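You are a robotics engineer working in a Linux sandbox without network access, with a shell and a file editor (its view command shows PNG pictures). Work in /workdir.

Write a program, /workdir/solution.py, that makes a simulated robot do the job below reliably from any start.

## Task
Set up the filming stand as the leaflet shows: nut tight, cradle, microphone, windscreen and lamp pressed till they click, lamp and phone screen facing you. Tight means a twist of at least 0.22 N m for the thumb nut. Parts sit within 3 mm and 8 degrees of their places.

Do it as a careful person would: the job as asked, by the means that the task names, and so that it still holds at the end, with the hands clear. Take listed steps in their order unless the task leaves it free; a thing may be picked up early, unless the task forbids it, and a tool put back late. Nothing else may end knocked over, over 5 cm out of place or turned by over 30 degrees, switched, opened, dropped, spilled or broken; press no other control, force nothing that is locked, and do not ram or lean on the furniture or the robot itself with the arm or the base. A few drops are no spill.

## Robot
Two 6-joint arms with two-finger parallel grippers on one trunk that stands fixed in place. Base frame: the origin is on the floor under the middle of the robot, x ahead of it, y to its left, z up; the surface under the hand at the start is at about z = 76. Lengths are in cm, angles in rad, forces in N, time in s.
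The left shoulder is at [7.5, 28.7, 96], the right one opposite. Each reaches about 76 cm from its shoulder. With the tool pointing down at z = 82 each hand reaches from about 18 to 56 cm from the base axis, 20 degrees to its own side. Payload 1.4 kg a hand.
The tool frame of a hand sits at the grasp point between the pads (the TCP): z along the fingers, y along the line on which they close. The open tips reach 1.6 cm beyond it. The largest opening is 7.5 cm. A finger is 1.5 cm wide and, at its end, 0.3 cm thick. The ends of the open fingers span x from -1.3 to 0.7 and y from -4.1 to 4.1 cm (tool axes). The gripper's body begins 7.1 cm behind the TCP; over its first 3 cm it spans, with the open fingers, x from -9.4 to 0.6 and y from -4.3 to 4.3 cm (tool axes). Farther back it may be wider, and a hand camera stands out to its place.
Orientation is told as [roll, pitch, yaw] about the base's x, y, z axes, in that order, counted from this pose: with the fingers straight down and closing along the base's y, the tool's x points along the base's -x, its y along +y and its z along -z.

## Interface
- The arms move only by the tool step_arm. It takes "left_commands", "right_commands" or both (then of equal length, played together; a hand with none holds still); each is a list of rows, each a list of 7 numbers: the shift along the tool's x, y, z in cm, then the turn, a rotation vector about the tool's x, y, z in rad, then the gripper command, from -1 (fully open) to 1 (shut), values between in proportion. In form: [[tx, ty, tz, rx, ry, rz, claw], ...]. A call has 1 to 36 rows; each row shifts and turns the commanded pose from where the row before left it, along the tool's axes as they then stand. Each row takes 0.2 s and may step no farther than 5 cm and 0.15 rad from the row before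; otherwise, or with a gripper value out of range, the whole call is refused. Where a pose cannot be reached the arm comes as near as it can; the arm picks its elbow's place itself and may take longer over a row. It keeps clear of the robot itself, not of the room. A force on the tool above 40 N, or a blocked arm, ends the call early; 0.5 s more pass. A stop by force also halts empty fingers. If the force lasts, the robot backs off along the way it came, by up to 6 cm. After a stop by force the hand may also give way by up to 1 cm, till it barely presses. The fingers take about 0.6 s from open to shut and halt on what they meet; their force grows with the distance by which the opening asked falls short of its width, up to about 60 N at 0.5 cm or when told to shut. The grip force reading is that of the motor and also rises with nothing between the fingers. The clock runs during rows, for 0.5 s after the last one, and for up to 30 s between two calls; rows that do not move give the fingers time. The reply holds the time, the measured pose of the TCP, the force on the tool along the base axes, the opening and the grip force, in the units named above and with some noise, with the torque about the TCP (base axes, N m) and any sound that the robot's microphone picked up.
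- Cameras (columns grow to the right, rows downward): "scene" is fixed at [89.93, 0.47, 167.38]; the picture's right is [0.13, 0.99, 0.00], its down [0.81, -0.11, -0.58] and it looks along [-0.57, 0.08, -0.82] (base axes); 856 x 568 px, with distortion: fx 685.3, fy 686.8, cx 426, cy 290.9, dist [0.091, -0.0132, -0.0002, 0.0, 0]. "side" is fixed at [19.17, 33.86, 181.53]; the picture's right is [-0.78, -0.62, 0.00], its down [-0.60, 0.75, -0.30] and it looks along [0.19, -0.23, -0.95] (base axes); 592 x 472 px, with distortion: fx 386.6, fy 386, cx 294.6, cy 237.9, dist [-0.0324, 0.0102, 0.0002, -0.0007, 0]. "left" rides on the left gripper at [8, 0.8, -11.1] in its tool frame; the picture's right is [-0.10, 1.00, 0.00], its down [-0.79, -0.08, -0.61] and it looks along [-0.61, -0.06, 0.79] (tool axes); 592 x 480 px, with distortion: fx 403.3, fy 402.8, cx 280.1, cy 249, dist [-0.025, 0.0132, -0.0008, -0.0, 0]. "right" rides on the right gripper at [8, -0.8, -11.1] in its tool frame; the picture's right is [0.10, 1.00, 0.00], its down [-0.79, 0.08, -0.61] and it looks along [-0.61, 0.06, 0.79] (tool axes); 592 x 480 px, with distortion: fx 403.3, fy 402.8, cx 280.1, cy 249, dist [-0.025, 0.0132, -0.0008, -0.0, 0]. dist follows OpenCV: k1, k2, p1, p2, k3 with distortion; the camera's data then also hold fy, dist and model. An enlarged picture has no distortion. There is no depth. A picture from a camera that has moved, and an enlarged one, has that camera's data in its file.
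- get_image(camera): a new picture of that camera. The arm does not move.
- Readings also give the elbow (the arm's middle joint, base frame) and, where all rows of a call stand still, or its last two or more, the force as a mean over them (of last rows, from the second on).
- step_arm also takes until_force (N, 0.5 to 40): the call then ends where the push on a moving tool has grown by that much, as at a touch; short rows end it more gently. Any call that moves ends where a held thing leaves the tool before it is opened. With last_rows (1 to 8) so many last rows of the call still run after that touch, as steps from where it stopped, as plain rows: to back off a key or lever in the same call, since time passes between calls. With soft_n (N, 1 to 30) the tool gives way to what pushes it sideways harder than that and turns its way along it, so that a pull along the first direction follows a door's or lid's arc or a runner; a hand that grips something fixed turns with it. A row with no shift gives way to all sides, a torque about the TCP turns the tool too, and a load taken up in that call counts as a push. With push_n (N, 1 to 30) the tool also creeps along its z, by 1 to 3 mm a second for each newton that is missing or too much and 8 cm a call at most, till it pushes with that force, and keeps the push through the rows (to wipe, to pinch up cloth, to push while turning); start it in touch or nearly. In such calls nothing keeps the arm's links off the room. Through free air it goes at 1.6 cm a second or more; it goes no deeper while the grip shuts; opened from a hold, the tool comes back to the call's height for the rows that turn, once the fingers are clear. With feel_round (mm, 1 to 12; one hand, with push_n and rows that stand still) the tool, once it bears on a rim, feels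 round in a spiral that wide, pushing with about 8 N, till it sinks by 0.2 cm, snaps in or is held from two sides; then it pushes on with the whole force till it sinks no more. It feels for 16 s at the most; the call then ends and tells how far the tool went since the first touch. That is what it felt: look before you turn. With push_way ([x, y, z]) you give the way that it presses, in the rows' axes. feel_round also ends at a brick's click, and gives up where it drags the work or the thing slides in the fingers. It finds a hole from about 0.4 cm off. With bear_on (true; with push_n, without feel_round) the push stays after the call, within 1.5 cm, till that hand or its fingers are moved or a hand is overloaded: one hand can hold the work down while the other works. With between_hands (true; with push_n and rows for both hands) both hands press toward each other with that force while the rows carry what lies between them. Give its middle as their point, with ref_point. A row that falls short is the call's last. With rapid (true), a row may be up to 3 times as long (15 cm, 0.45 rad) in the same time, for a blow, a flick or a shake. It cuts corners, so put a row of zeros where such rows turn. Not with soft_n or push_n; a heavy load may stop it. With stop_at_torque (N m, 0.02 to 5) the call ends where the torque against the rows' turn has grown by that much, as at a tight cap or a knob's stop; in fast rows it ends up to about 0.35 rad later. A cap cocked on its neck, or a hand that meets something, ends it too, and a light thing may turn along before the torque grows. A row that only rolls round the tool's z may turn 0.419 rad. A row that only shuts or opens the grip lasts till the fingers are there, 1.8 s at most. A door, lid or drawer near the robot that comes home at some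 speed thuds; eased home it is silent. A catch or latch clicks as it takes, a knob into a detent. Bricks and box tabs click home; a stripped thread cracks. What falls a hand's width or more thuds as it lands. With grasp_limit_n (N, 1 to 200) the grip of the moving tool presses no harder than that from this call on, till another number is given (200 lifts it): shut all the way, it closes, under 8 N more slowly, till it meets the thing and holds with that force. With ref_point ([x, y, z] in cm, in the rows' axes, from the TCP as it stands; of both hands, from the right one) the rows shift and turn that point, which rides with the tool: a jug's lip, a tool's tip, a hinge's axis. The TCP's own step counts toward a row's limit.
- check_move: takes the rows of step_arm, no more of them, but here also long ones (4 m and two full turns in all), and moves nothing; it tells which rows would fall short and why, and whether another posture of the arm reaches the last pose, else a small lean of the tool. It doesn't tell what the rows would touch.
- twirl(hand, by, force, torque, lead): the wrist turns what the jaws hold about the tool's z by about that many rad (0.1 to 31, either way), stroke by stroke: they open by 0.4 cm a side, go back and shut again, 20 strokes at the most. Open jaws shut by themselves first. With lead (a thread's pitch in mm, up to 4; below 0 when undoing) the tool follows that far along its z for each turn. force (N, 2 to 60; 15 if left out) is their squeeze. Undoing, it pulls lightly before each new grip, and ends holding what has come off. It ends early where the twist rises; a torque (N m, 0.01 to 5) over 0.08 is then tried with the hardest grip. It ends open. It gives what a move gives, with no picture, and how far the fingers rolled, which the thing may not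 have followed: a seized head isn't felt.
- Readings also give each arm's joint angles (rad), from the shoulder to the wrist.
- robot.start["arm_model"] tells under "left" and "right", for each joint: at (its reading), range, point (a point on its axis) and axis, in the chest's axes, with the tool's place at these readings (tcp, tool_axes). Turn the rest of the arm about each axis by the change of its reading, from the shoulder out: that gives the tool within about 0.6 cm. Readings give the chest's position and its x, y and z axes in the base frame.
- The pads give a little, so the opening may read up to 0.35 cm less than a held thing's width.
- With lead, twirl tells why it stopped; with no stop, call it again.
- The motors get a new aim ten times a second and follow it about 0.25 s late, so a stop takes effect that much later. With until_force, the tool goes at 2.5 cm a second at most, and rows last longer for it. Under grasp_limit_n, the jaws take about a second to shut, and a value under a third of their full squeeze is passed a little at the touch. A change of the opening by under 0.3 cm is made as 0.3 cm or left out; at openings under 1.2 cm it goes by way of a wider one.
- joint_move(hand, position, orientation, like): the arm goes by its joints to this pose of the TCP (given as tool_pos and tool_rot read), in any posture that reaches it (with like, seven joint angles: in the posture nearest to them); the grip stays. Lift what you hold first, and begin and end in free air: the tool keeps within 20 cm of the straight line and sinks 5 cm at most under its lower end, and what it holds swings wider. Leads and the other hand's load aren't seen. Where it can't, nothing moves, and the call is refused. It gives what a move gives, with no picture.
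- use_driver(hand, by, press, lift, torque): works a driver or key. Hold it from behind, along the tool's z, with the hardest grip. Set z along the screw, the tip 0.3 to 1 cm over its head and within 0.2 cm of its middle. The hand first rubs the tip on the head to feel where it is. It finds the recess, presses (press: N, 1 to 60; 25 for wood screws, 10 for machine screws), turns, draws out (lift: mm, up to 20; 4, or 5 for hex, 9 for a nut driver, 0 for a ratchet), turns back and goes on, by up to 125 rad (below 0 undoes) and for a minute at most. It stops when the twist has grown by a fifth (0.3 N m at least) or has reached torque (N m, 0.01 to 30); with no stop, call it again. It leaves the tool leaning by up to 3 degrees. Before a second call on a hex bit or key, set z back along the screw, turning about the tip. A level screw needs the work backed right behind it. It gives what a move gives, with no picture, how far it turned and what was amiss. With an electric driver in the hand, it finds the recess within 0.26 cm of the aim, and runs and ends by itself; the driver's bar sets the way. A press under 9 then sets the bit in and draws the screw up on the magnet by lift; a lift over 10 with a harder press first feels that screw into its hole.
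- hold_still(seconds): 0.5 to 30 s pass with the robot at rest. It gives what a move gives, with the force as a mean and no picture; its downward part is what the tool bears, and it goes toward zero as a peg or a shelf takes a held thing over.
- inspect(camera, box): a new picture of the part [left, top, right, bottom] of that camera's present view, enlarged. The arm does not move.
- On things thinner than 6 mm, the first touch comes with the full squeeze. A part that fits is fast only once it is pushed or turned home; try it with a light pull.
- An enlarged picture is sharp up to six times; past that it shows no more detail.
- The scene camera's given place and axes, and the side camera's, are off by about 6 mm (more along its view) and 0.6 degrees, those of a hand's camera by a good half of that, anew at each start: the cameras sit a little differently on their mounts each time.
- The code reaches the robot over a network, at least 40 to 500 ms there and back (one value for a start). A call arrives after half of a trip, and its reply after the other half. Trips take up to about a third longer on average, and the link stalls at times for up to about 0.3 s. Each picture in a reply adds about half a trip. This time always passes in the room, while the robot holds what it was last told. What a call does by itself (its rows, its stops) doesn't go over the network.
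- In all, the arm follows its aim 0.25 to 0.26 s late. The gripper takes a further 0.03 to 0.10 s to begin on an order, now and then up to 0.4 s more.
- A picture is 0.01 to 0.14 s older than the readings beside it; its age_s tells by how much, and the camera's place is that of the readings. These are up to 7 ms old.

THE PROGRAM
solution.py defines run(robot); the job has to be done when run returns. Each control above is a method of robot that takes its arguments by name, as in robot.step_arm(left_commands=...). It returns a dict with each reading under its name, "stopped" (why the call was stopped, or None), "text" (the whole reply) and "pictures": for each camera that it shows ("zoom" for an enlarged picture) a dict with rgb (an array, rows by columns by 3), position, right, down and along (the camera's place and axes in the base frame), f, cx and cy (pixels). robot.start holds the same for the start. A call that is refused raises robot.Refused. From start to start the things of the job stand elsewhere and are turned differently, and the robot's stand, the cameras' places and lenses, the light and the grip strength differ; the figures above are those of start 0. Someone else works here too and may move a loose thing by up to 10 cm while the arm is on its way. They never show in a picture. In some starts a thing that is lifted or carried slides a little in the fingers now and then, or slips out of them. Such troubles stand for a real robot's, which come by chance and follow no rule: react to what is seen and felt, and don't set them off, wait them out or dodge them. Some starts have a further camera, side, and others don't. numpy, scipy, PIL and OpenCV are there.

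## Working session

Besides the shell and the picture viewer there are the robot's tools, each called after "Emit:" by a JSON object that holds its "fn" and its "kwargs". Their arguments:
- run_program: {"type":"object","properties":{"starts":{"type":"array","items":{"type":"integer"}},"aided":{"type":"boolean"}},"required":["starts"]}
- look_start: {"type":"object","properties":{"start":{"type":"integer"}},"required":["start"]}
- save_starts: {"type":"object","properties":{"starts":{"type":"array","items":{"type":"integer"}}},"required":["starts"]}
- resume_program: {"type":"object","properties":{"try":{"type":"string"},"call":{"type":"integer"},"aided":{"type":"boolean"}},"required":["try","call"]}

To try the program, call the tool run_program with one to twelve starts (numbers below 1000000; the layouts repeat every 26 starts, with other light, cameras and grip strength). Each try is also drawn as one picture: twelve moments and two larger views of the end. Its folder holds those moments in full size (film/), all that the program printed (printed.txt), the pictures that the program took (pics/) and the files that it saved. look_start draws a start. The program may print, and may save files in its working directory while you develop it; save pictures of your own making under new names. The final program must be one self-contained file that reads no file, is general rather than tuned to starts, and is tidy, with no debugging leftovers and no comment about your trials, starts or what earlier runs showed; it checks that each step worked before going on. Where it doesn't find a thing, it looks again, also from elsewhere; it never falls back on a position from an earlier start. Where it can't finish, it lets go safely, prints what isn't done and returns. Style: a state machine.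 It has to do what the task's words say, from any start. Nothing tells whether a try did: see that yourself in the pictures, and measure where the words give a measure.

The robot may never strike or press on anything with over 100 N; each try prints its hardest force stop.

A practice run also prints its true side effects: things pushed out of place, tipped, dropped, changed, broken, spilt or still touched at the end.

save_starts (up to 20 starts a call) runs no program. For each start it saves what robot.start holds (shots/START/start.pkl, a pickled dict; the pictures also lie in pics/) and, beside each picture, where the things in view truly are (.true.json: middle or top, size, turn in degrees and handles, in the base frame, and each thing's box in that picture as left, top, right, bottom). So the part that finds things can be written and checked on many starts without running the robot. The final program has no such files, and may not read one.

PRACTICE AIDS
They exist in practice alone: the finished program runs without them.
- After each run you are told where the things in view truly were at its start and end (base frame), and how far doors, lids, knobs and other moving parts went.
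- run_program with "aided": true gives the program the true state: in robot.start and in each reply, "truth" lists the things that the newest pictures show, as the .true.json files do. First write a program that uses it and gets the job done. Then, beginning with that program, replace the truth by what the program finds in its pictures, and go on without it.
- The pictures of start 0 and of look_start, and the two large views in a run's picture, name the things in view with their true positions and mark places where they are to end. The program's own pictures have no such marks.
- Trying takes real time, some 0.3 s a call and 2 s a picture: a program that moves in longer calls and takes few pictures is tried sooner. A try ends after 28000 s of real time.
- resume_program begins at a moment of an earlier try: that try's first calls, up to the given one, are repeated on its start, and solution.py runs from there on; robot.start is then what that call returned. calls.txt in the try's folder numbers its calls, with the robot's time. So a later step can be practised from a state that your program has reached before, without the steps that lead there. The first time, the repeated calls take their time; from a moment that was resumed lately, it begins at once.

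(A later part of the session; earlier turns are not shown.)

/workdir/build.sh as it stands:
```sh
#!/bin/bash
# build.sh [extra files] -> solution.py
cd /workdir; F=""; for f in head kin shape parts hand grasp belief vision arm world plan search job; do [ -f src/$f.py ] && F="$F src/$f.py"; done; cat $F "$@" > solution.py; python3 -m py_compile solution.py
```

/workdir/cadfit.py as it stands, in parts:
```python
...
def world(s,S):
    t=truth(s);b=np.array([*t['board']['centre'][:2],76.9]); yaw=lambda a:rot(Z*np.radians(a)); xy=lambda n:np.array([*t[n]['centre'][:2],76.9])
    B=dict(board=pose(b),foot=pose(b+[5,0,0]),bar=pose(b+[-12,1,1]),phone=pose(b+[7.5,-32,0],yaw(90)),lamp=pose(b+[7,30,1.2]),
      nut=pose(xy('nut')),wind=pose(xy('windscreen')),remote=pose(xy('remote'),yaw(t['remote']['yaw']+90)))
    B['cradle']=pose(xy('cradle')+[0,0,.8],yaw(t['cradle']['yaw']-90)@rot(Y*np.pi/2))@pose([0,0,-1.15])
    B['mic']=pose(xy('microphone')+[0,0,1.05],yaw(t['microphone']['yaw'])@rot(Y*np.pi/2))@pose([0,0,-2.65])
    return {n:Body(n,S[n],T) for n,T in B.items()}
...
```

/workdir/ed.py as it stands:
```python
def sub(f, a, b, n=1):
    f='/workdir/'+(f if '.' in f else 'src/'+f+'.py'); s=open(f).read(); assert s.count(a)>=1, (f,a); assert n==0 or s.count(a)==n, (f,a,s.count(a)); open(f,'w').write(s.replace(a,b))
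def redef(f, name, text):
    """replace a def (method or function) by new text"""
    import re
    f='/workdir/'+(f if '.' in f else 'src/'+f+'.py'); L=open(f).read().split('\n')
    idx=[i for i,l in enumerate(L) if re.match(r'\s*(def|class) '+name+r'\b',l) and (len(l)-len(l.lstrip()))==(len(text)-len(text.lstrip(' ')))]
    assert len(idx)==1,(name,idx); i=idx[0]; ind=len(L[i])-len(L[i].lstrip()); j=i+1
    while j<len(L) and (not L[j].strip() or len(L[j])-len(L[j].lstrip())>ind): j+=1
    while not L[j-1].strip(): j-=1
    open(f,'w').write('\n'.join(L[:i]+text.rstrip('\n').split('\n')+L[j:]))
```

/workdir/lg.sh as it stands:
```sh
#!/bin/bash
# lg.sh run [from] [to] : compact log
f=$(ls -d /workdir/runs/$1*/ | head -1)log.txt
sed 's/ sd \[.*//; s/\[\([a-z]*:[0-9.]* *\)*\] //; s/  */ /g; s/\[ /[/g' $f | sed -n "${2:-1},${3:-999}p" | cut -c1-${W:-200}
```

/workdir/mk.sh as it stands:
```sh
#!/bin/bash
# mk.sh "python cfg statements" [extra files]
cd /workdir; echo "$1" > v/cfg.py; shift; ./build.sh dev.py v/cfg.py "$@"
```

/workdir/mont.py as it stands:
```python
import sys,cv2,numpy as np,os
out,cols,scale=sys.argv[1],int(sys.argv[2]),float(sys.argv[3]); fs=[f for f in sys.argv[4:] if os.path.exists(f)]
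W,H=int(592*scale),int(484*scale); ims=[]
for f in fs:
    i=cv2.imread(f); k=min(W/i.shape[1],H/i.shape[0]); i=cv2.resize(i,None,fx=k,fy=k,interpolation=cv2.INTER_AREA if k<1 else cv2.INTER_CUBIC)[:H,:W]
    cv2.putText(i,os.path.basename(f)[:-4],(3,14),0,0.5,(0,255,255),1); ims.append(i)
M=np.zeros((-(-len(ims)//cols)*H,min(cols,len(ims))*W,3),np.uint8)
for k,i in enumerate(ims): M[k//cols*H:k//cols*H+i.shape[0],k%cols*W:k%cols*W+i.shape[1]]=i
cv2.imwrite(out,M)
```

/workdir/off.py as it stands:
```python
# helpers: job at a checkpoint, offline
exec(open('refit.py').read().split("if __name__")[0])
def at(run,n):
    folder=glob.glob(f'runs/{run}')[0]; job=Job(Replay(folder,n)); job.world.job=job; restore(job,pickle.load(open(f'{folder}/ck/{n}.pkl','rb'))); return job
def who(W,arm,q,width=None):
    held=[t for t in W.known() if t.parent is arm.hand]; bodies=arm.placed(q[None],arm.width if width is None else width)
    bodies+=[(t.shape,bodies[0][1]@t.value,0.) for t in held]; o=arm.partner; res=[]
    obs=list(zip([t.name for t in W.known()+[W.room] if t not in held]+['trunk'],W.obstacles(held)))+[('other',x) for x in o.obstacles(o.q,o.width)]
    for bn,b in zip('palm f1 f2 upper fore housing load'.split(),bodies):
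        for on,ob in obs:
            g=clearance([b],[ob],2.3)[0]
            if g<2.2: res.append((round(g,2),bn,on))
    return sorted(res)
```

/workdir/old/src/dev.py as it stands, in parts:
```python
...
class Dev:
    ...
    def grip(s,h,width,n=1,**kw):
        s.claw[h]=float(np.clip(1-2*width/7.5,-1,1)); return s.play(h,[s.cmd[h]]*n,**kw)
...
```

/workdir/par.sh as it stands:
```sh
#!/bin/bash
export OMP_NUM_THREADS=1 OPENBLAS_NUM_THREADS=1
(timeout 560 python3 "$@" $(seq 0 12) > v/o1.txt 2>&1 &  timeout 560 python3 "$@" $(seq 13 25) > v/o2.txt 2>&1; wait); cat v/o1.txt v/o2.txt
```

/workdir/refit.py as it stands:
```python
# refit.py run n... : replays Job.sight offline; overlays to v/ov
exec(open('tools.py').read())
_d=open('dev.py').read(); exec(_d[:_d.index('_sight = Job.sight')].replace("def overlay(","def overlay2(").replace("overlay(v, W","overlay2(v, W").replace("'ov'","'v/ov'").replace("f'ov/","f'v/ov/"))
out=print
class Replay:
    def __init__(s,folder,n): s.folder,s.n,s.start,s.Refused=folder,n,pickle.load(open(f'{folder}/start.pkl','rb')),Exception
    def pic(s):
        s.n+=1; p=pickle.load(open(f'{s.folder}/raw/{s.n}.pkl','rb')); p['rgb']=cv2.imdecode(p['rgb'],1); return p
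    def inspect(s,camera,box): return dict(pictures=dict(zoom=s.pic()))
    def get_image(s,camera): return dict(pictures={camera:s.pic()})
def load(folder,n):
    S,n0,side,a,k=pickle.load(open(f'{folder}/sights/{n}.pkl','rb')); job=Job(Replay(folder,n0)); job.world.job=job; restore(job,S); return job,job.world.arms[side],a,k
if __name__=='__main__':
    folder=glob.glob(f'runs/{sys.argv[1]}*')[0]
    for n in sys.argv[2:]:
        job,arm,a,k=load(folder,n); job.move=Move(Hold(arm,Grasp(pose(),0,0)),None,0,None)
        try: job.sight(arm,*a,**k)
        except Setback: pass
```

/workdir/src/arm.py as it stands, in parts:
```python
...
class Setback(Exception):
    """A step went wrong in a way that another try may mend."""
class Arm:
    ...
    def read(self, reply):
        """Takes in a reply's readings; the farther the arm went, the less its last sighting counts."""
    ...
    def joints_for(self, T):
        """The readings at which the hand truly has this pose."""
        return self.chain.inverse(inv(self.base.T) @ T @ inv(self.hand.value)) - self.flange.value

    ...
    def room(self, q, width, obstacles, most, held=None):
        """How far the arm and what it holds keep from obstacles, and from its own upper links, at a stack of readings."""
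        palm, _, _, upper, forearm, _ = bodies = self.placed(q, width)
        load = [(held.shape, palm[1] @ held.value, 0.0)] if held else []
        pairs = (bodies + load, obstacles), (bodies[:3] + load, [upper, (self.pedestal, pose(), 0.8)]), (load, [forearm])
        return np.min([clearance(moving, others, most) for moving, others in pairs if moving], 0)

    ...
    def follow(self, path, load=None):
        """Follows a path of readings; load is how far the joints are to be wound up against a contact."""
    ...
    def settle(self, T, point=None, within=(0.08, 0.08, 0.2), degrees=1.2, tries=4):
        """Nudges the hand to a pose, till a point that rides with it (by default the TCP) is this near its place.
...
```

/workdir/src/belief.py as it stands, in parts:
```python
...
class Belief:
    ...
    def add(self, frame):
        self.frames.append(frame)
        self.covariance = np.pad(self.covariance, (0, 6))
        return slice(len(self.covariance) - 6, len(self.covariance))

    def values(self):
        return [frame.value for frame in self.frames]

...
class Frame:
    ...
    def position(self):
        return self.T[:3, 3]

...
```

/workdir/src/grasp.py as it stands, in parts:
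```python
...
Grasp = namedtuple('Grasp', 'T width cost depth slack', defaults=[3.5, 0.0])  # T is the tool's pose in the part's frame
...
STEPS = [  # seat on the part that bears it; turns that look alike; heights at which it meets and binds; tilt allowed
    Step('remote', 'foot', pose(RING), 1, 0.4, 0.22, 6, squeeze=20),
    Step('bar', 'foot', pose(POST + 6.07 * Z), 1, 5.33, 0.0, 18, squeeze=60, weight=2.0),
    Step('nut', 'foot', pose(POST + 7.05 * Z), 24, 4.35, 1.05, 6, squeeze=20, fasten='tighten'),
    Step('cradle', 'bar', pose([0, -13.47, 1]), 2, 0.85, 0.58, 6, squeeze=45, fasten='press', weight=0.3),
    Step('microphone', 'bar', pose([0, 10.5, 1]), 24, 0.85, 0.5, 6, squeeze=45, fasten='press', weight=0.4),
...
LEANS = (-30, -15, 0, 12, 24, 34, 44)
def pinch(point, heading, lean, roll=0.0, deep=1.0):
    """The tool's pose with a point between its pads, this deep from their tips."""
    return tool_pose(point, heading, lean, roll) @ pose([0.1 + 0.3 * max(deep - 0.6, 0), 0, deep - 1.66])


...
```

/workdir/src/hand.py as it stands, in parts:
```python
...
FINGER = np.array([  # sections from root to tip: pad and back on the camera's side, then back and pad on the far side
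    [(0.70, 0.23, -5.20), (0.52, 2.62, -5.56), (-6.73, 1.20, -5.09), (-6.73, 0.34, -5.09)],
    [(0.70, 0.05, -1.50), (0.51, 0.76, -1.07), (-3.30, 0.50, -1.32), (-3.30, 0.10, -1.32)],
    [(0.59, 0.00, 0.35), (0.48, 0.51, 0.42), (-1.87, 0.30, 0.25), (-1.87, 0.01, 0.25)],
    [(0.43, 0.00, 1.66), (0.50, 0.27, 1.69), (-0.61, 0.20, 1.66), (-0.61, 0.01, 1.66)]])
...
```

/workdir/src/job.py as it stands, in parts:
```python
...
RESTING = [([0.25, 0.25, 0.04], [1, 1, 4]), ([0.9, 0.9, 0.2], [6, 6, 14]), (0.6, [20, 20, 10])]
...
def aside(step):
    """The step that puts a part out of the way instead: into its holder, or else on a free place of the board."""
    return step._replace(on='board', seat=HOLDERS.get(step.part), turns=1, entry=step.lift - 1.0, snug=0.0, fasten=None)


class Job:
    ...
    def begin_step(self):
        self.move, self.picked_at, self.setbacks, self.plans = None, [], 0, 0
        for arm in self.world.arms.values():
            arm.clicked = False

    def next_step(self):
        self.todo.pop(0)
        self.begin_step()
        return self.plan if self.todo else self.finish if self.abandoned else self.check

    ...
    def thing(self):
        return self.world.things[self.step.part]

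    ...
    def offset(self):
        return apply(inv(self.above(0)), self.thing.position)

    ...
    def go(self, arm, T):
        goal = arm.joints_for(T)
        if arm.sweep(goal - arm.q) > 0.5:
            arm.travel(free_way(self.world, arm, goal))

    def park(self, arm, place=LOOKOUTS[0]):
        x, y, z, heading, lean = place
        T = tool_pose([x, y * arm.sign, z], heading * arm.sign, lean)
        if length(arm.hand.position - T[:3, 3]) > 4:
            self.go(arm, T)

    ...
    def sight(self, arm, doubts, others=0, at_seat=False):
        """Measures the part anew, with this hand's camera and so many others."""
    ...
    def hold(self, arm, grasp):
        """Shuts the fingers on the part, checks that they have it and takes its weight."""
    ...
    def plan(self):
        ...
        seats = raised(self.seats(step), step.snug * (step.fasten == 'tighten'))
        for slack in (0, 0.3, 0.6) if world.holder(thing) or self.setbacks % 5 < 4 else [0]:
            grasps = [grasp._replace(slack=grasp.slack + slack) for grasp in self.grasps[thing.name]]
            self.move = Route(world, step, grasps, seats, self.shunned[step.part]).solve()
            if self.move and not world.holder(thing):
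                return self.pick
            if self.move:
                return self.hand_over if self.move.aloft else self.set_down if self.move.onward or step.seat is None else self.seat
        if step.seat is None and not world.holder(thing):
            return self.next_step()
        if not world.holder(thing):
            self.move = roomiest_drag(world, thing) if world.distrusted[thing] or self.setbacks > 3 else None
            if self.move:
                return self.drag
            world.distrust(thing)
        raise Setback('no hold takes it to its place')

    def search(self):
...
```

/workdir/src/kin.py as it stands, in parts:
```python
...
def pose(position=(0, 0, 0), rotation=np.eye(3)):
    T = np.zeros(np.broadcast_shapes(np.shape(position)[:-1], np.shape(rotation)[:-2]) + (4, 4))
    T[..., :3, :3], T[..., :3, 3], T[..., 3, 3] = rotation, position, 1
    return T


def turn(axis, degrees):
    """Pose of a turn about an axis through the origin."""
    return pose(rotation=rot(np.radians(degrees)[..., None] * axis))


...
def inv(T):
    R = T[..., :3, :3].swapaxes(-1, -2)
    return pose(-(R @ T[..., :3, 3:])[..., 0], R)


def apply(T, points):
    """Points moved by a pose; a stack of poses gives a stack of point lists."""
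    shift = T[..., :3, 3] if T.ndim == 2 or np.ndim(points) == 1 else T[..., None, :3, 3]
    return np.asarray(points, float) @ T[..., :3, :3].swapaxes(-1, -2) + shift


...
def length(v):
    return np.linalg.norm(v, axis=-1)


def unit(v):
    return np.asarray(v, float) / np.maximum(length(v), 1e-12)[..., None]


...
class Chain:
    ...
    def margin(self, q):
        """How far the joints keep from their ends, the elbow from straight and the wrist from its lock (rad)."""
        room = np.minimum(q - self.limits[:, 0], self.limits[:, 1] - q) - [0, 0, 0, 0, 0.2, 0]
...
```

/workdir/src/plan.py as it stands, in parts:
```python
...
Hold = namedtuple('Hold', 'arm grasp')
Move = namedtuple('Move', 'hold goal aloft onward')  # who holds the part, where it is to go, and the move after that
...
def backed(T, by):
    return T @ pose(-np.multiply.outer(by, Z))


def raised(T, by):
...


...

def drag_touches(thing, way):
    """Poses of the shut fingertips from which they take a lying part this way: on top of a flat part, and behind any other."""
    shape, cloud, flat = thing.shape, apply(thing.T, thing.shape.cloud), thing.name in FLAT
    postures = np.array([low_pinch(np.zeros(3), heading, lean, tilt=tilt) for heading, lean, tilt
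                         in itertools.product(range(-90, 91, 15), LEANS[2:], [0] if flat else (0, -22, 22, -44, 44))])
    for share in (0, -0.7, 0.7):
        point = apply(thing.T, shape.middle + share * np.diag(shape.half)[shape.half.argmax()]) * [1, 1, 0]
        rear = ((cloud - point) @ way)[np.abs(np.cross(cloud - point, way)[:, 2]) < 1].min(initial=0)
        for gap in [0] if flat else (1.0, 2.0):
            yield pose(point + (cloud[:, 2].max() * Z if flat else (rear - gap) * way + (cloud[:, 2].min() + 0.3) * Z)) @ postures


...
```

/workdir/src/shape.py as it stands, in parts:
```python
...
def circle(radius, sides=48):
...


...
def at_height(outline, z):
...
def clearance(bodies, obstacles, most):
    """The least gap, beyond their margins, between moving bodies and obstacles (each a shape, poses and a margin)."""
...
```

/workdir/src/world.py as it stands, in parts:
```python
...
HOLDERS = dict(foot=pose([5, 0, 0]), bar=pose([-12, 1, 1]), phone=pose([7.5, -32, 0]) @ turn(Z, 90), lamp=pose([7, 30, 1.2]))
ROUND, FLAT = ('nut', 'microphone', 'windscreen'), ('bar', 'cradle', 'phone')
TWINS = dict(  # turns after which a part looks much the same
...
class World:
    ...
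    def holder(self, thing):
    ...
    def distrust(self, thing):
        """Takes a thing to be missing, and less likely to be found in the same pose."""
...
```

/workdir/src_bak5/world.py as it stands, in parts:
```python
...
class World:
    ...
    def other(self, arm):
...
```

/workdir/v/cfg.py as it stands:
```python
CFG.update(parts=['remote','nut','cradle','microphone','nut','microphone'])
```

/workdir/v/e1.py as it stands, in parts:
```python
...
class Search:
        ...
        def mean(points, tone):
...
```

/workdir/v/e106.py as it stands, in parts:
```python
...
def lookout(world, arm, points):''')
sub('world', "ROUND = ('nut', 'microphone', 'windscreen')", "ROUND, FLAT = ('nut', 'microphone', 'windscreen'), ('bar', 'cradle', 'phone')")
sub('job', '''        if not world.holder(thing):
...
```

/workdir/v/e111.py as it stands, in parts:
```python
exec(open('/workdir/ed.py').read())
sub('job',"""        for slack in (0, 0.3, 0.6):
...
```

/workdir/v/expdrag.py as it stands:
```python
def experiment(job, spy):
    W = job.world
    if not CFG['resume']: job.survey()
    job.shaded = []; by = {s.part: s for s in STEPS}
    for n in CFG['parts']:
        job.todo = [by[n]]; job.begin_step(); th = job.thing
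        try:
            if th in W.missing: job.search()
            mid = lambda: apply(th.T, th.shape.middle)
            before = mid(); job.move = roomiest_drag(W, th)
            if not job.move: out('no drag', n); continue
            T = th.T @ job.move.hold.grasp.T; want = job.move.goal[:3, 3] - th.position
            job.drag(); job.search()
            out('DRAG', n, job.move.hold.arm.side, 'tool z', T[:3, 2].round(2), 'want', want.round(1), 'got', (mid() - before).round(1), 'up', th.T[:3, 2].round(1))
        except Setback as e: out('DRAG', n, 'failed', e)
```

```bash
cd /workdir && grep -h "DRAG\|no drag\|SETB\|Error" runs/047*/log.txt
```

```text
DRAG remote right tool z [ 0.21  0.   -0.98] want [-4.5  0.   0. ] got [-4.2 -0.6  0.1] up [-0. -0.  1.]
DRAG nut right tool z [ 0.37  0.   -0.93] want [-4.5  0.   0. ] got [-3.8 -0.1  0. ] up [-0. -0.  1.]
DRAG cradle left tool z [-0.  0. -1.] want [-4.5  0.   0. ] got [-0.1 -0.  -0.1] up [0.9 0.  0.5]
DRAG microphone left tool z [-0. -0. -1.] want [-2.2  3.9  0. ] got [-1.3  3.2  0.1] up [-0.8  0.6 -0. ]
DRAG nut left tool z [ 0.3  -0.68 -0.67] want [-4.5  0.   0. ] got [-1. -1.  0.] up [-0.  0.  1.]
DRAG microphone left tool z [ 0.  0. -1.] want [-2.2  3.9  0. ] got [-0.1  1.7 -0. ] up [-0.9  0.4  0. ]
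DRAG remote right tool z [ 0. -0. -1.] want [-4.5  0.   0. ] got [-2.7 -0.2  0.1] up [ 0. -0.  1.]
DRAG nut left tool z [ 0.62 -0.18 -0.77] want [-2.2 -3.9  0. ] got [-1.2 -3.3 -0. ] up [ 0. -0.  1.]
DRAG cradle right tool z [ 0. -0. -1.] want [-4.5  0.   0. ] got [0. 0. 0.] up [1.  0.1 0. ]
DRAG microphone left tool z [ 0.1   0.36 -0.93] want [-3.9  2.2  0. ] got [-4.5  0.8  0.1] up [ 0.1  1.  -0. ]
DRAG nut left tool z [ 0.46 -0.44 -0.77] want [-3.9 -2.2  0. ] got [-1.3 -2.4  0. ] up [0. 0. 1.]
DRAG microphone left tool z [-0.  0. -1.] want [-2.2  3.9  0. ] got [-1.   0.8  0.1] up [-0.1  1.  -0. ]
```

```bash
cd /workdir && W=200 ./lg.sh 046_start99 1 30; W=200 ./lg.sh 047_start3 | grep -A12 "cradle drag"; cat > t36.py <<'EOF'
exec(open('off.py').read())
import re
run=sys.argv[1]
for l in open(f'runs/{run}/log.txt'):
    m=re.match(r'== (\d+) (\w+) drag',l)
    if m:
        job=at(run,int(m[1])); th=job.thing; mv=job.move
        T=th.T@mv.hold.grasp.T; tip=apply(T,1.66*Z); sh=mv.goal[:3,3]-th.position
        print(m[2],'mid',apply(th.T,th.shape.middle).round(1),'axis',th.T[:3,2].round(2),'tip',tip.round(1),'shift',sh.round(1),'x',T[:3,0].round(2),'y',T[:3,1].round(2),'board',job.world.board.position[2].round(2))
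EOF
python3 t36.py 046_start99; python3 t36.py 047_start3
```

```text
== 401 microphone search clock 784 real 0 cpu 1 mem 91
 closer microphone [(0.5, [57.0, 32.0, 78.0]), (0.48, [57.0, 32.0, 78.0]), (0.36, [57.0, 33.0, 79.0]), (0.35, [57.0, 32.0, 78.0])] -> 0.63
 find mic 0.63 [57.3 32.4 77.6] up[-1. -0. 0.]
== 413 microphone drag clock 797 real 57 cpu 32 mem 431
 414 grip left 0.0 20 -> 0.0 0.4
 417 see microphone 0.66 v43 togrip [0.9 -0.2 -25.1]mm [0. 0.1 -0. ]
 419 push rows 18 F [1.3 0.9 -2.4] M [-0.01 0.04 -0.05] w 0.0 off [-6.9 -162.7 -59.2]
 420 push rows 4 F [1.9 -0.6 -0.8] M [0. -0.02 -0.01] w 0.0 off [-6.9 -162.7 -59.2]
== 420 microphone search clock 849 real 98 cpu 34 mem 431
 closer microphone [(0.52, [57.0, 32.0, 78.0]), (0.52, [57.0, 32.0, 78.0]), (0.48, [56.0, 32.0, 78.0]), (0.33, [59.0, 32.0, 78.0])] -> 0.66
 find mic 0.66 [57.4 32. 77.6] up[-1. -0. 0.]
DRAG microphone left tool z [0.72 0.23 -0.66] want [-2.2 -3.9 0. ] got [0.1 -0.4 -0. ] up [-1. -0.3 0. ]
== 431 microphone drag clock 859 real 135 cpu 51 mem 500
 432 grip left 0.0 20 -> 0.0 7.9
 436 see microphone 0.65 v56 togrip [-6.5 -0.7 -30.9]mm [0.6 0.1 -0.4]
 438 push rows 17 F [1.8 0. -1.4] M [0. 0.05 -0.06] w 0.0 off [-49.6 -159.9 -59.3]
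 439 push rows 4 F [1.9 0. -1.4] M [-0.04 0.01 -0.02] w 0.0 off [-49.6 -159.9 -59.3]
== 439 microphone search clock 900 real 169 cpu 53 mem 500
 closer microphone [(0.5, [57.0, 32.0, 78.0]), (0.49, [57.0, 32.0, 78.0]), (0.36, [59.0, 32.0, 78.0]), (0.35, [56.0, 32.0, 78.0])] -> 0.66
 find mic 0.66 [57.3 32.1 77.6] up[-1. 0. 0.]
DRAG microphone left tool z [0.69 0.5 -0.52] want [-4.5 0. 0. ] got [-0.1 0.1 0. ] up [-1. -0.2 0. ]
== 450 windscreen drag clock 909 real 205 cpu 68 mem 500
 451 grip left 0.0 20 -> 0.0 0.2
 454 see windscreen 0.87 togrip [-5.1 -2.5 -30.7]mm [0.8 -0.9 -0.2]
 456 push rows 17 F [1.7 0.1 -0.8] M [-0.03 0.04 -0.06] w 0.0 off [-18.4 33.7 161.5]
 457 push rows 4 F [-0.8 -0.4 -1.7] M [0. -0.03 0. ] w 0.0 off [-18.4 33.7 161.5]
== 457 windscreen search clock 945 real 232 cpu 69 mem 500
 closer windscreen [(0.7, [34.0, 32.0, 79.0]), (0.44, [34.0, 32.0, 79.0]), (0.28, [35.0, 32.0, 78.0]), (0.16, [36.0, 32.0, 78.0])] -> 0.86
 find win 0.86 [34.4 32.5 78.7] up[-0. 0. 1.]
DRAG windscreen left tool z [-0. 0.37 -0.93] want [-4.5 0. 0. ] got [-5. 0.1 0. ] up [0. -0. 1.]
== 44 cradle drag clock 103 real 170 cpu 43 mem 530
 45 grip right 0.0 20 -> 0.0 0.1
 48 see cradle 0.75 v56 togrip [-1.5 -1.6 -28.4]mm [0.1 -1.6 -0.7]
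 50 push rows 17 F [1.8 0.1 -0.3] M [0.06 -0.03 -0.02] w 0.0 off [112.6 -286.2 -11.9]
 51 push rows 3 F [0.8 0.1 -1.4] M [-0.05 -0.03 0.07] w 0.0 off [112.6 -286.2 -11.9]
== 51 cradle search clock 139 real 202 cpu 44 mem 530
 closer cradle [(0.7, [43.0, -41.0, 78.0]), (0.6, [43.0, -41.0, 78.0]), (0.57, [43.0, -41.0, 78.0]), (0.55, [44.0, -40.0, 78.0])] -> 0.71
 find cra 0.71 [43. -40.6 77.7] up[-1. 0. 0.]
DRAG cradle right tool z [0. -0. -1.] want [-4.5 0. 0. ] got [0. 0. 0.] up [1. 0.1 0. ]
== 62 microphone drag clock 146 real 233 cpu 58 mem 530
 63 grip left 0.0 20 -> 0.0 0.2
 67 see microphone 0.63 v52 togrip [-3.2 -2.9 -30.8]mm [-0. 0.1 0. ]
 69 push rows 17 F [1.5 -1. -0.4] M [0.05 -0.01 0.03] w 0.0 off [10.2 -173.6 -9.3]Traceback (most recent call last):
  File "/workdir/t36.py", line 8, in <module>
    T=th.T@mv.hold.grasp.T; tip=apply(T,1.66*Z); sh=mv.goal[:3,3]-th.position
           ^^^^^^^
AttributeError: 'NoneType' object has no attribute 'hold'
Traceback (most recent call last):
  File "/workdir/t36.py", line 8, in <module>
    T=th.T@mv.hold.grasp.T; tip=apply(T,1.66*Z); sh=mv.goal[:3,3]-th.position
           ^^^^^^^
AttributeError: 'NoneType' object has no attribute 'hold'
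```

```bash
cd /workdir && grep -l " drag clock" runs/*/log.txt; for f in $(grep -l " drag clock" runs/0{38,39,40,41,42,43,44}*/log.txt); do r=$(basename $(dirname $f)); echo $r; W=170 ./lg.sh $r | grep -B6 -A9 " drag clock" | grep -v route; done; sed -i 's/mv=job.move/mv=roomiest_drag(job.world,th)/' t36.py; python3 t36.py 046_start99; python3 t36.py 047_start16
```

```text
runs/042_start69/log.txt
runs/043_start69/log.txt
runs/046_start99/log.txt
runs/047_start16/log.txt
runs/047_start3/log.txt
042_start69
 closer phone [(0.45, [73.0, -17.0, 76.0]), (0.4, [73.0, -17.0, 76.0]), (0.32, [73.0, -17.0, 77.0]), (0.32, [71.0, -12.0, 77.0])] -> 0.73
 find pho 0.73 [72.8 -17.1 76. ] up[-1. 0. 0.]
== 617 phone plan clock 1200 real 70 cpu 30 mem 453
== 617 phone drag clock 1200 real 79 cpu 39 mem 453
 619 grip right 0.0 20 -> 0.0 0.1
 622 see phone 0.58 togrip [-20.8 3.8 -23.9]mm [-0.5 1. -0.3]
 624 push rows 10 F [-6.1 0.3 7.7] M [0.04 -0.02 -0.01] w 0.0 off [253. -155.1 -80.5]
 625 push rows 4 F [-1.1 1. -1.2] M [0.02 -0.05 0.01] w 0.0 off [253. -155.1 -80.5]
== 625 phone plan clock 1246 real 109 cpu 40 mem 453
== 625 phone search clock 1246 real 109 cpu 40 mem 453
 closer phone [(0.46, [74.0, -18.0, 76.0]), (0.44, [74.0, -18.0, 76.0]), (0.38, [74.0, -18.0, 77.0]), (0.34, [74.0, -18.0, 77.0])] -> 0.73
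 find pho 0.73 [73.8 -17.7 76. ] up[-1. 0. 0.]
== 636 phone plan clock 1260 real 139 cpu 51 mem 453
043_start69
 closer phone [(0.4, [72.0, -17.0, 76.0]), (0.4, [73.0, -17.0, 76.0]), (0.33, [73.0, -18.0, 77.0]), (0.32, [73.0, -17.0, 77.0])] -> 0.70
 find pho 0.70 [72.8 -17.1 76. ] up[-1. 0. 0.]
== 617 phone plan clock 1200 real 70 cpu 30 mem 449
== 617 phone drag clock 1200 real 79 cpu 39 mem 449
 619 grip right 0.0 20 -> 0.0 0.1
 622 see phone 0.63 TURNED v3 togrip [-100.6 -37.9 56.2]mm [126. -0.9 127.8]
 !! SETBACK it lies the other way round
== 622 phone recover clock 1238 real 102 cpu 41 mem 449
== 622 phone plan clock 1238 real 102 cpu 41 mem 449
== 622 phone drag clock 1238 real 111 cpu 50 mem 449
 623 grip right 0.0 20 -> 0.0 0.0
 626 see phone 0.64 v6 togrip [-16.6 -1.4 -18.6]mm [-0. 0.5 -0. ]
 628 push rows 12 F [-4.4 1.3 6.3] M [0.06 -0.07 0.01] w 0.0 off [113.7 -102.4 -80.3]
 629 push rows 4 F [1.8 0.2 -1.6] M [0.05 -0.04 0.03] w 0.0 off [113.7 -102.4 -80.3]
== 629 phone plan clock 1261 real 130 cpu 52 mem 449
== 629 phone search clock 1261 real 130 cpu 52 mem 449
 closer phone [(0.48, [74.0, -18.0, 76.0]), (0.38, [74.0, -18.0, 77.0]), (0.33, [74.0, -18.0, 77.0]), (0.31, [74.0, -18.0, 77.0])] -> 0.73
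 find pho 0.73 [74.1 -18.1 76. ] up[-1. -0. -0.]
== 640 phone plan clock 1275 real 158 cpu 62 mem 449
microphone mid [57.3 32.4 77.6] axis [-1.    0.05  0.  ] tip [55.2 34.4 77.6] shift [-2.2 -3.9  0. ] x [ 0.04 -0.96 -0.29] y [-0.69  0.19 -0.69] board 76.55
microphone mid [57.4 32.  77.6] axis [-0.96 -0.27  0.  ] tip [59.9 30.5 77.7] shift [-4.5  0.   0. ] x [-0.72  0.48 -0.5 ] y [-0.    0.72  0.69] board 76.56
windscreen mid [39.4 32.4 78.7] axis [ 0.01 -0.01  1.  ] tip [42.  32.2 77.3] shift [-4.5  0.   0. ] x [-1.  0. -0.] y [-0.    0.93  0.37] board 76.58
remote mid [ 56.4 -28.5  77.5] axis [0. 0. 1.] tip [ 59.7 -28.5  77.4] shift [-4.5  0.   0. ] x [-0.98 -0.   -0.21] y [ 0.  1. -0.] board 76.91
nut mid [62.  -7.4 77.7] axis [0. 0. 1.] tip [64.6 -7.3 77.6] shift [-4.5  0.   0. ] x [-0.  1. -0.] y [0.93 0.   0.37] board 76.92
cradle mid [29.2 -1.3 77.4] axis [0.88 0.04 0.46] tip [29.2 -1.2 79.2] shift [-4.5  0.   0. ] x [-0.  1. -0.] y [ 1. -0.  0.] board 76.93
microphone mid [49.1 28.1 77.8] axis [-0.58  0.82 -0.01] tip [51.3 24.2 77.1] shift [-2.2  3.9  0. ] x [-0.26  0.97 -0.  ] y [0.97 0.26 0.  ] board 76.82
nut mid [58.1 -7.5 77.6] axis [-0.  0.  1.] tip [60.4 -6.8 77.8] shift [-4.5  0.   0. ] x [-0.69  0.32 -0.64] y [ 0.66  0.66 -0.37] board 76.84
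microphone mid [47.7 31.3 77.9] axis [-0.8   0.61  0.  ] tip [49.8 27.7 77.2] shift [-2.2  3.9  0. ] x [-0.  1. -0.] y [ 1. -0. -0.] board 76.85
```

```bash
cd /workdir && cat > v/e112.py <<'EOF'
exec(open('/workdir/ed.py').read())
redef('plan','drag_touches','''def touches_behind(cloud, way):
    """Stacks of poses in which the shut fingertips stand behind a part that is to go this way."""
    postures = np.array([turn(Z, heading) @ turn(X, tilt) @ pinch((0, 0, 0), 0, lean, deep=0.0) for heading, lean, tilt
                         in itertools.product(range(-90, 91, 15), LEANS[2:], range(-44, 45, 22))])
    postures = raised(postures, cloud[:, 2].min() + 0.3 - apply(postures, FINGER[-1])[..., 2].min(1))
    along, across = cloud @ way, cloud @ np.cross(Z, way)
    for share, gap in itertools.product((0, -1, 1), (1.0, 2.0)):
        line = across.mean() + share * max(np.ptp(across) / 2 - 1.3, 0)
        yield pose((along[np.abs(across - line) < 1].min() - gap) * way + line * np.cross(Z, way)) @ postures
''')
redef('plan','roomiest_drag','''def roomiest_shove(world, thing):
    """The move of the shut fingertips that shoves a lying part toward where it has the most room round it."""
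    part, obstacles, shifts = (thing.shape, thing.T, 0.0), world.obstacles([thing]), at_height(circle(5.0, 12), 0)
    cloud, taken = apply(thing.T, thing.shape.cloud), np.vstack([apply(T, other.cloud) for other, T, _ in obstacles])
    gaps = cKDTree(taken[taken[:, 2] > cloud[:, 2].min() + 0.5, :2]).query((cloud + 0.8 * shifts[:, None])[..., :2])[0]
    shifts = shifts[np.argsort(0.08 * length(cloud.mean(0) + shifts - apply(world.board.T, -6 * X)) - np.minimum(gaps, 2.5).mean(1))[:8]]
    free = clearance([(thing.shape, pose(share * shifts + 0.4 * Z) @ thing.T, 0.0) for share in (0.3, 0.7)], obstacles, 0.0) > -0.3
    for shift in shifts[free & (np.ptp(cloud[:, 2]) < 4.5)]:
        for tools, arm in itertools.product(touches_behind(cloud, unit(shift)), world.arms.values()):
            q = arm.joints_for(np.array([backed(tools, 3), tools, pose(shift / 2) @ tools, pose(shift) @ tools, pose(shift) @ backed(tools, 3)]))
            good = np.flatnonzero((arm.chain.margin(q).min(0) > 0.05) & (np.ptp(q, axis=0).max(-1) < 0.9))
            for k, row in enumerate(q):
                good = good[arm.room(row[good], 0.0, obstacles + [part] * (k < 2), 0.1) > 0.05] if len(good) else good
            if len(good):
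                tool = tools[good[tools[good, 2, 2].argmin()]]
                return Move(Hold(arm, Grasp(inv(thing.T) @ tool, 0.0, 0.0)), pose(shift) @ thing.T, False, None)
''')
redef('job','drag','''    def shove(self):
        """Shoves a part that lies where no hold can take it out of there; it is then looked for anew."""
        (arm, touch), thing, shift = self.move.hold, self.thing, self.move.goal @ inv(self.thing.T)
        self.park(arm.partner)
        arm.grip(0, 20)
        self.go(arm, backed(thing.T @ touch.T, 3.0))
        self.sight(arm, RESTING, 1)
        for T in (touch.T, inv(thing.T) @ shift @ thing.T @ touch.T):
            arm.follow(arm.line(thing.T @ T, 0.3))
        arm.follow(arm.line(backed(arm.hand.T, 3.0)))
        self.world.missing.add(thing)
        self.setbacks += 1
        return self.plan
''')
sub('job',"""        for T in (touch.T, inv(thing.T) @ shift @ thing.T @ touch.T):
            arm.follow(arm.line(thing.T @ T, 0.3))
""","""        arm.settle(thing.T @ touch.T, within=0.15, degrees=3, tries=2)
        arm.follow(arm.line(shift @ thing.T @ touch.T, 0.3), 0)
""")
sub('job',"roomiest_drag","roomiest_shove"); sub('job',"return self.drag","return self.shove")
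sub('world',"ROUND, FLAT = ('nut', 'microphone', 'windscreen'), ('bar', 'cradle', 'phone')","ROUND = ('nut', 'microphone', 'windscreen')")
EOF
python3 v/e112.py; sed -i 's/roomiest_drag/roomiest_shove/; s/job.drag()/job.shove()/' t35.py t36.py v/expdrag.py; sed -i 's/ drag / shove /' dev.py; sed -i "s/ drag'/ shove'/" t36.py; grep -n "FLAT\|drag" src/*.py; ./mk.sh pass; time ./par.sh t35.py microphone | grep -E "X|d.*\[|\{|rror" | cut -c1-170;  for p in nut cradle; do echo == $p; N=16 ./par.sh t35.py $p | grep -E "X|d.*\[|\{|rror" | cut -c1-170; done
```

```text
0 [42. 10.] d1[7, 24]
1 [42.  5.] d2[7, 25] 2[9, 23]
3 [42.  0.] 2[10, 24] 1[9, 23] 1[9, 23] d0[5, 26]
9 [47.  5.] 1[7, 23] d0[6, 34]
{'0': 300, 'd1': 1, 'd2': 1, '2': 4, '1': 4, 'd0': 2} 6.504151344299316
15 [47.  0.] d0[9, 22] 2[7, 22] d1[9, 23]
16 [47. 10.] d0[5, 26] ddd0[7, 25] 1[6, 24]
17 [47. 10.] d0[8, 23] 1[9, 19] 2[10, 12]
18 [37.  0.] 1[7, 22] 2[7, 24] d0[8, 24] 1[7, 24] 1[11, 25]
19 [47. -5.] 2[7, 26] d0[8, 24]
20 [42.  0.] 1[6, 22] 1[7, 25] d1[7, 26] d0[8, 24] 2[11, 24]
22 [42. -5.] d0[6, 23] d0[6, 24] d0[8, 23] d0[6, 24]
25 [37. 15.] d0[8, 27] d0[8, 24]
{'1': 8, '0': 284, 'd0': 12, '2': 5, 'd1': 2, 'ddd0': 1} 10.205636262893677
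== nut
0 [42. 10.] d0[12, -12] X[9, -13] 2[11, -13]
3 [42.  0.] X[9, -13] dddd[13, 0] dddd[13, -1] 1[7, -14] 2[14, 0] 2[10, -13] 1[9, -14] 1[6, -13]
{'d0': 1, '0': 192, 'X': 2, '2': 4, 'dddd': 2, '1': 7} 18.223769426345825
16 [47. 10.] dX[14, -11] 2[11, -14] X[9, -12] 2[10, -16] 1[10, -18]
17 [47. 10.] dX[13, -6] d2[13, -14] 1[14, -14] 2[12, -16] X[13, -11]
22 [42. -5.] X[9, -13]
24 [37.  0.] X[9, -11]
{'0': 192, '1': 5, 'dX': 2, '2': 4, 'X': 4, 'd2': 1} 22.29622507095337
== cradle
4 [47. 10.] 2[11, -18] d0[13, -27] d1[13, -26] dddd[13, -22] 2[14, -22]
{'0': 201, '1': 2, '2': 2, 'd0': 1, 'd1': 1, 'dddd': 1} 0.37140941619873047
{'0': 208} 0
real	3m8.959s
user	4m51.247s
sys	0m4.894s
```

```bash
cd /workdir && cat > v/e113.py <<'EOF'
exec(open('/workdir/ed.py').read())
sub('job',"""        if step.seat is None and not world.holder(thing):
            return self.next_step()
        if not world.holder(thing):
            self.move = roomiest_shove(world, thing) if world.distrusted[thing] or self.setbacks > 3 else None
            if self.move:
                return self.shove
            world.distrust(thing)
        raise Setback('no hold takes it to its place')
""","""        if world.holder(thing):
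            raise Setback('no hold takes it to its place')
        return self.next_step() if step.seat is None else self.make_room

    def make_room(self):
        \"\"\"For a part that no hold can take: looks for it anew, then shoves it, or takes the loose bar from over the nut.\"\"\"
        world, step, thing = self.world, self.step, self.thing
        if (world.distrusted[thing] or self.setbacks > 3) and length(self.offset()) > 4:
            self.move = roomiest_shove(world, thing)
            if step.fasten == 'tighten' and self.offset()[2] < -2 and self.fresh_starts and (self.setbacks > 5 or not self.move):
                self.fresh_starts -= 1
                self.todo[1:1] = [aside(STEPS[1]), aside(step), STEPS[1], step]
                return self.next_step()
            if self.move:
                return self.shove
        world.distrust(thing)
        raise Setback('no hold can take it')
""")
sub('plan',"range(-44, 45, 22))])\n    postures = raised(postures, cloud[:, 2].min() + 0.3 -","(0, -22, 22, -40, 40, -55, 55))])\n    postures = raised(postures, cloud[:, 2].min() + 0.35 * np.ptp(cloud[:, 2]) -")
sub('plan',"max(np.ptp(across) / 2 - 1.3, 0)","max(np.ptp(across) / 2 - 1.0, 0)")
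sub('plan',"0.08 * length(cloud.mean(0) + shifts - apply(world.board.T, -6 * X))","0.08 * length((cloud.mean(0) + shifts - apply(world.board.T, -6 * X)) * [1, 0.4, 0])")
sub('job','''        """Shoves a part that lies where no hold can take it out of there; it is then looked for anew."""\n''','')
EOF
python3 v/e113.py; sed -i 's/ shove / shove make_room /' dev.py; ./mk.sh pass; for p in nut microphone; do echo == $p; N=16 ./par.sh t35.py $p | grep -E "X|d.*\[|\{|rror" | cut -c1-170; done
```

```text
== nut
0 [42. 10.] d1[12, -12] d1[9, -13] 2[11, -13]
3 [42.  0.] d0[9, -13] dd2[13, 0] dddd[13, -1] 1[7, -14] 2[14, 0] 2[10, -13] 1[9, -14] 1[6, -13]
{'d1': 2, '0': 192, '2': 4, 'd0': 1, 'dd2': 1, 'dddd': 1, '1': 7} 21.28564453125
16 [47. 10.] d1[14, -11] 2[11, -14] dd1[9, -12] 2[10, -16] 1[10, -18]
17 [47. 10.] dddd[13, -6] d1[13, -14] 1[14, -14] 2[12, -16] d2[13, -11]
22 [42. -5.] d0[9, -13]
24 [37.  0.] d0[9, -11]
{'0': 192, '1': 5, 'd1': 2, '2': 4, 'dd1': 1, 'dddd': 1, 'd2': 1, 'd0': 2} 17.30345606803894
== microphone
1 [42.  5.] d0[7, 25] 2[9, 23]
{'0': 201, 'd0': 1, '2': 4, '1': 2} 1.949474811553955
15 [47.  0.] d0[9, 22]
16 [47. 10.] d0[5, 26] d0[7, 25] 1[6, 24]
17 [47. 10.] d0[8, 23]
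18 [37.  0.] 1[7, 22] 2[7, 24] d1[8, 24] 1[7, 24]
20 [42.  0.] 1[6, 22] 1[7, 25] d0[7, 26] d0[8, 24]
22 [42. -5.] d0[6, 23] d0[6, 24] d0[8, 23]
25 [37. 15.] d0[8, 27]
{'1': 6, '0': 189, 'd0': 10, '2': 2, 'd1': 1} 5.596310377120972
```

```bash
cd /workdir && ./mk.sh "CFG.update(resume=('/workdir/runs/044_start99',401), state='plan', parts=['microphone','microphone'])" v/expdrag.py
```

```text
(no output)
```

Emit:
{"fn": "resume_program", "kwargs": {"try": "044_start99", "call": 401}}

```text
start 99: the program ran to its end; ended at 905 s after 49 calls; force stops 0; side effects: none; picture: runs/048_start99/film.png
truly, at the start (base frame, cm): shutter remote middle [44.6, -32.9, 77.5], turned -21.0 degrees; cross bar middle [40.0, 4.0, 78.4], turned -90.0 degrees; pink phone middle [59.5, -27.0, 84.2], turned 0.0 degrees; thumb nut middle [56.9, -36.2, 77.6], turned -137.0 degrees; phone cradle middle [43.9, -16.5, 77.7], turned -99.0 degrees; microphone middle [50.8, 31.1, 77.9], turned -179.0 degrees; foam windscreen middle [40.7, 31.9, 78.9], turned -52.0 degrees; small ring lamp middle [59.0, 35.0, 87.6], turned -90.0 degrees; filming stand work board middle [52.0, 5.0, 78.0], turned -90.0 degrees; filming stand foot middle [57.0, 5.0, 82.6], turned -90.0 degrees
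truly, at the end (base frame, cm): shutter remote middle [54.3, 5.0, 78.9], turned -90.0 degrees; cross bar middle [59.8, 3.0, 83.4], turned -91.0 degrees; pink phone middle [59.5, -27.0, 84.2], turned 0.0 degrees; thumb nut middle [59.8, 5.0, 84.6], turned -101.0 degrees; phone cradle middle [59.5, -8.5, 85.1], turned 88.0 degrees; microphone middle [58.0, 31.9, 77.9], turned -100.0 degrees; foam windscreen middle [40.7, 31.9, 78.9], turned -52.0 degrees; small ring lamp middle [59.0, 35.0, 87.6], turned -90.0 degrees
```

```bash
cd /workdir && grep -h "DRAG\|no drag\|SETB\|Error" runs/048*/log.txt; cat v/expdrag.py > v/expbar.py; cat >> v/expbar.py <<'EOF'
    job.todo = list(STEPS[1:]); job.begin_step()
    plan = job.plan
    def forced():
        if job.step is STEPS[2] and not getattr(job, 'forced', 0):
            job.forced = 1; job.setbacks = 6
            return job.make_room
        return plan()
    job.plan = forced
    job.run(job.plan)
EOF
./mk.sh "CFG.update(parts=['cradle'], stop_at=('nut','tighten'))" v/expbar.py
```

```text
DRAG microphone left tool z [ 0.62 -0.18 -0.77] want [-2.5 -4.3  0. ] got [ 0.1 -1.9 -0. ] up [-1.  -0.2  0. ]
DRAG microphone left tool z [ 0.82 -0.   -0.57] want [-4.3  2.5  0. ] got [-0.7  2.1  0. ] up [-1.   0.2  0. ]
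```

Emit:
{"fn": "run_program", "kwargs": {"starts": [3,17]}}

```text
start 3: the program ran to its end; ended at 357 s after 211 calls; force stops 0; side effects: rig nut is still touched; picture: runs/049_start3/film.png
truly, at the start (base frame, cm): shutter remote middle [33.2, -37.8, 77.5], turned 22.0 degrees; cross bar middle [30.0, -1.0, 78.4], turned -90.0 degrees; pink phone middle [49.5, -32.0, 84.2], turned 0.0 degrees; thumb nut middle [57.0, -9.1, 77.6], turned -57.0 degrees; phone cradle middle [42.3, -41.0, 77.7], turned 93.0 degrees; microphone middle [45.3, 19.4, 77.9], turned 104.0 degrees; foam windscreen middle [31.2, 29.3, 78.9], turned -19.0 degrees; small ring lamp middle [49.0, 30.0, 87.6], turned -90.0 degrees; filming stand work board middle [42.0, 0.0, 78.0], turned -90.0 degrees; filming stand foot middle [47.0, 0.0, 82.6], turned -90.0 degrees
truly, at the end (base frame, cm): shutter remote middle [33.2, -37.8, 77.5], turned 22.0 degrees; cross bar middle [49.9, -2.0, 83.2], turned -90.0 degrees; pink phone middle [49.5, -32.0, 84.2], turned 0.0 degrees; thumb nut middle [49.8, 0.0, 85.7], turned -44.0 degrees; phone cradle middle [41.6, -37.0, 77.7], turned 97.0 degrees; microphone middle [45.8, 19.5, 78.0], turned 14.0 degrees; foam windscreen middle [31.2, 29.3, 78.9], turned -19.0 degrees; small ring lamp middle [49.0, 30.0, 87.6], turned -90.0 degrees; filming stand foot middle [47.0, 0.0, 82.6], turned -90.0 degrees; filming stand work board middle [42.0, 0.0, 78.0], turned -90.0 degrees; leaflet middle [72.0, 0.0, 89.3], turned -90.0 degrees

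start 17: the program ran to its end; ended at 387 s after 193 calls; force stops 0; side effects: rig nut is still touched; picture: runs/049_start17/film.png
truly, at the start (base frame, cm): shutter remote middle [43.0, -27.3, 77.5], turned -1.0 degrees; cross bar middle [35.0, 9.0, 78.4], turned -90.0 degrees; pink phone middle [54.5, -22.0, 84.2], turned 0.0 degrees; thumb nut middle [55.4, -3.6, 77.6], turned -69.0 degrees; phone cradle middle [36.5, -11.3, 77.7], turned -163.0 degrees; microphone middle [49.8, 25.3, 77.9], turned -19.0 degrees; foam windscreen middle [44.5, 37.8, 78.9], turned 47.0 degrees; small ring lamp middle [54.0, 40.0, 87.6], turned -90.0 degrees; filming stand work board middle [47.0, 10.0, 78.0], turned -90.0 degrees; filming stand foot middle [52.0, 10.0, 82.6], turned -90.0 degrees
truly, at the end (base frame, cm): shutter remote middle [43.0, -27.3, 77.5], turned -1.0 degrees; cross bar middle [54.9, 8.0, 83.2], turned -90.0 degrees; pink phone middle [54.5, -22.0, 84.2], turned 0.0 degrees; thumb nut middle [54.8, 10.0, 85.7], turned -71.0 degrees; phone cradle middle [35.3, -15.3, 77.7], turned -161.0 degrees; microphone middle [49.9, 25.8, 78.0], turned 71.0 degrees; foam windscreen middle [44.5, 37.8, 78.9], turned 47.0 degrees; small ring lamp middle [54.0, 40.0, 87.6], turned -90.0 degrees; filming stand foot middle [52.0, 10.0, 82.6], turned -90.0 degrees; filming stand work board middle [47.0, 10.0, 78.0], turned -90.0 degrees; leaflet middle [77.0, 10.0, 89.3], turned -90.0 degrees; dragon t-shirt middle [45.4, -65.4, 80.1], its own corners (two of the hem, then the upper outer ends) [[31.9, -61.0, 76.2], [45.5, -63.6, 76.1], [36.9, -73.0, 76.3], [38.5, -57.6, 76.1]], the middle of its top edge [59.4, -66.3, 76.9], 13% lying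 open
```

```bash
cd /workdir && for r in runs/049*; do grep -h "DRAG\|no drag\|SETB\|Error\|^==" $r/log.txt | grep -v " plan " | cut -c1-110 | sed 's/ real.*//' | tr '\n' ';'; echo; done
```

```text
== 0 remote survey clock 0;== 6 cradle shove clock 15;== 15 cradle search clock 53;DRAG cradle left tool z [ 0.  0. -1.] want [2.5 4.3 0. ] got [-1.3 -4.  -0. ] up [-0.3  0.9  0. ];== 27 bar pick clock 66;== 45 bar seat clock 106;== 60 bar release clock 139;== 65 nut make_room clock 145;== 65 bar pick clock 145;== 85 bar seat clock 204;== 99 bar release clock 226;== 104 nut pick clock 234;== 118 nut set_down clock 255;== 126 bar pick clock 269;== 139 bar seat clock 293;== 155 bar release clock 327;== 160 nut pick clock 334;== 175 nut seat clock 360;== 193 nut tighten clock 386;== 193 end clock 386;
== 0 remote survey clock 0;== 6 cradle shove clock 14;== 13 cradle search clock 42;DRAG cradle right tool z [ 0.  0. -1.] want [-2.5  4.3  0. ] got [-0.5  4.  -0.1] up [1.  0.1 0. ];== 24 bar pick clock 50;== 40 bar seat clock 84;== 57 bar release clock 114;== 62 nut make_room clock 120;== 62 bar pick clock 120;== 81 bar seat clock 155;== 110 bar release clock 194;== 115 nut pick clock 200;== 133 nut set_down clock 229;== 141 bar pick clock 242;== 156 bar seat clock 268;== 175 bar release clock 298;== 180 nut pick clock 304;== 193 nut seat clock 330;== 211 nut tighten clock 356;== 211 end clock 356;
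```

```bash
cd /workdir && W=200 ./lg.sh 049_start17 | grep -A14 "cradle shove"; python3 t36.py 049_start17; ls runs/049_start17/ov | head -20 | tr '\n' ' '; ls runs/049_start17/film; sed -n 1,18p runs/049_start17/calls.txt | tr '\n' ';'
```

```text
== 6 cradle shove clock 15 real 27 cpu 11 mem 368
 7 grip left 0.0 20 -> 0.0 0.0
 11 see cradle 0.40 v58 togrip [-42.9 8.6 -24.3]mm [-15. 17.4 20.5]
 13 settle False in 2 err [-13.1 2.8 10.9] 22.1deg margin 0.02
 14 push rows 19 F [-0.8 -4.9 5.9] M [0.02 0. 0. ] w 0.0 off [-24.7 130.6 -3.7]
== 15 cradle search clock 53 real 82 cpu 13 mem 368
 closer cradle [(0.66, [36.0, -16.0, 77.0]), (0.64, [36.0, -15.0, 77.0]), (0.57, [36.0, -16.0, 78.0]), (0.37, [34.0, -15.0, 77.0])] -> 0.84
 find cra 0.84 [35.9 -15.5 77.5] up[-1. 0. 0.]
DRAG cradle left tool z [0. 0. -1.] want [2.5 4.3 0. ] got [-1.3 -4. -0. ] up [-0.3 0.9 0. ]
== 27 bar plan clock 66 real 116 cpu 24 mem 519
 route L3.0[-0. 0.6 0.8] [35.8 11.4 78.4] h-90 l44 > [55.8 10.3 83.5] h-91 l44 cost 2.1
== 27 bar pick clock 66 real 117 cpu 25 mem 519
 31 see bar 0.86 vinf togrip [-6.1 1.6 -74.2]mm [0.4 0.7 -0.7]
 33 settle False in 2 err [0.2 0.1 2.1] 0.6deg margin 0.60
 34 see bar 0.90 vinf togrip [-1.6 -0.3 -39.1]mm [-0.2 -0.1 -0.1]
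cradle mid [ 37.2 -11.5  77.5] axis [-0.29  0.96 -0.  ] tip [ 35.4 -14.7  77.3] shift [2.5 4.3 0. ] x [-0.5  -0.87  0.  ] y [-0.87  0.5   0.  ] board 76.68
0006_left.jpg 0006_right.jpg 0006_scene.jpg 0006_side.jpg 0011_left.jpg 0011_scene.jpg 0024_left.jpg 0024_right.jpg 0024_scene.jpg 0024_side.jpg 0027_right.jpg 0027_scene.jpg 0027_side.jpg 0031_left.jpg 0031_side.jpg 0034_left.jpg 0037_left.jpg 0045_left.jpg 0045_right.jpg 0047_left.jpg 00_0s.png
01_17s.png
02_51s.png
03_67s.png
04_88s.png
05_115s.png
06_138s.png
07_196s.png
08_232s.png
09_275s.png
10_344s.png
11_387s.png
1 10.3 s step_arm;2 15.4 s step_arm;3 15.6 s get_image;4 16.5 s get_image;5 17.3 s get_image;6 17.7 s get_image;7 28.0 s step_arm;8 35.9 s step_arm;9 38.2 s step_arm;10 38.4 s get_image;11 39.0 s inspect;12 44.0 s step_arm;13 46.5 s step_arm;14 51.2 s step_arm;15 52.7 s step_arm;16 60.6 s step_arm;17 62.9 s step_arm;18 64.4 s step_arm;
```

```bash
cd /workdir && python3 mont.py v/m.png 3 0.85 runs/049_start17/ov/0011_left.jpg runs/049_start17/ov/0011_scene.jpg runs/049_start17/ov/0006_right.jpg
```

```text
(no output)
```

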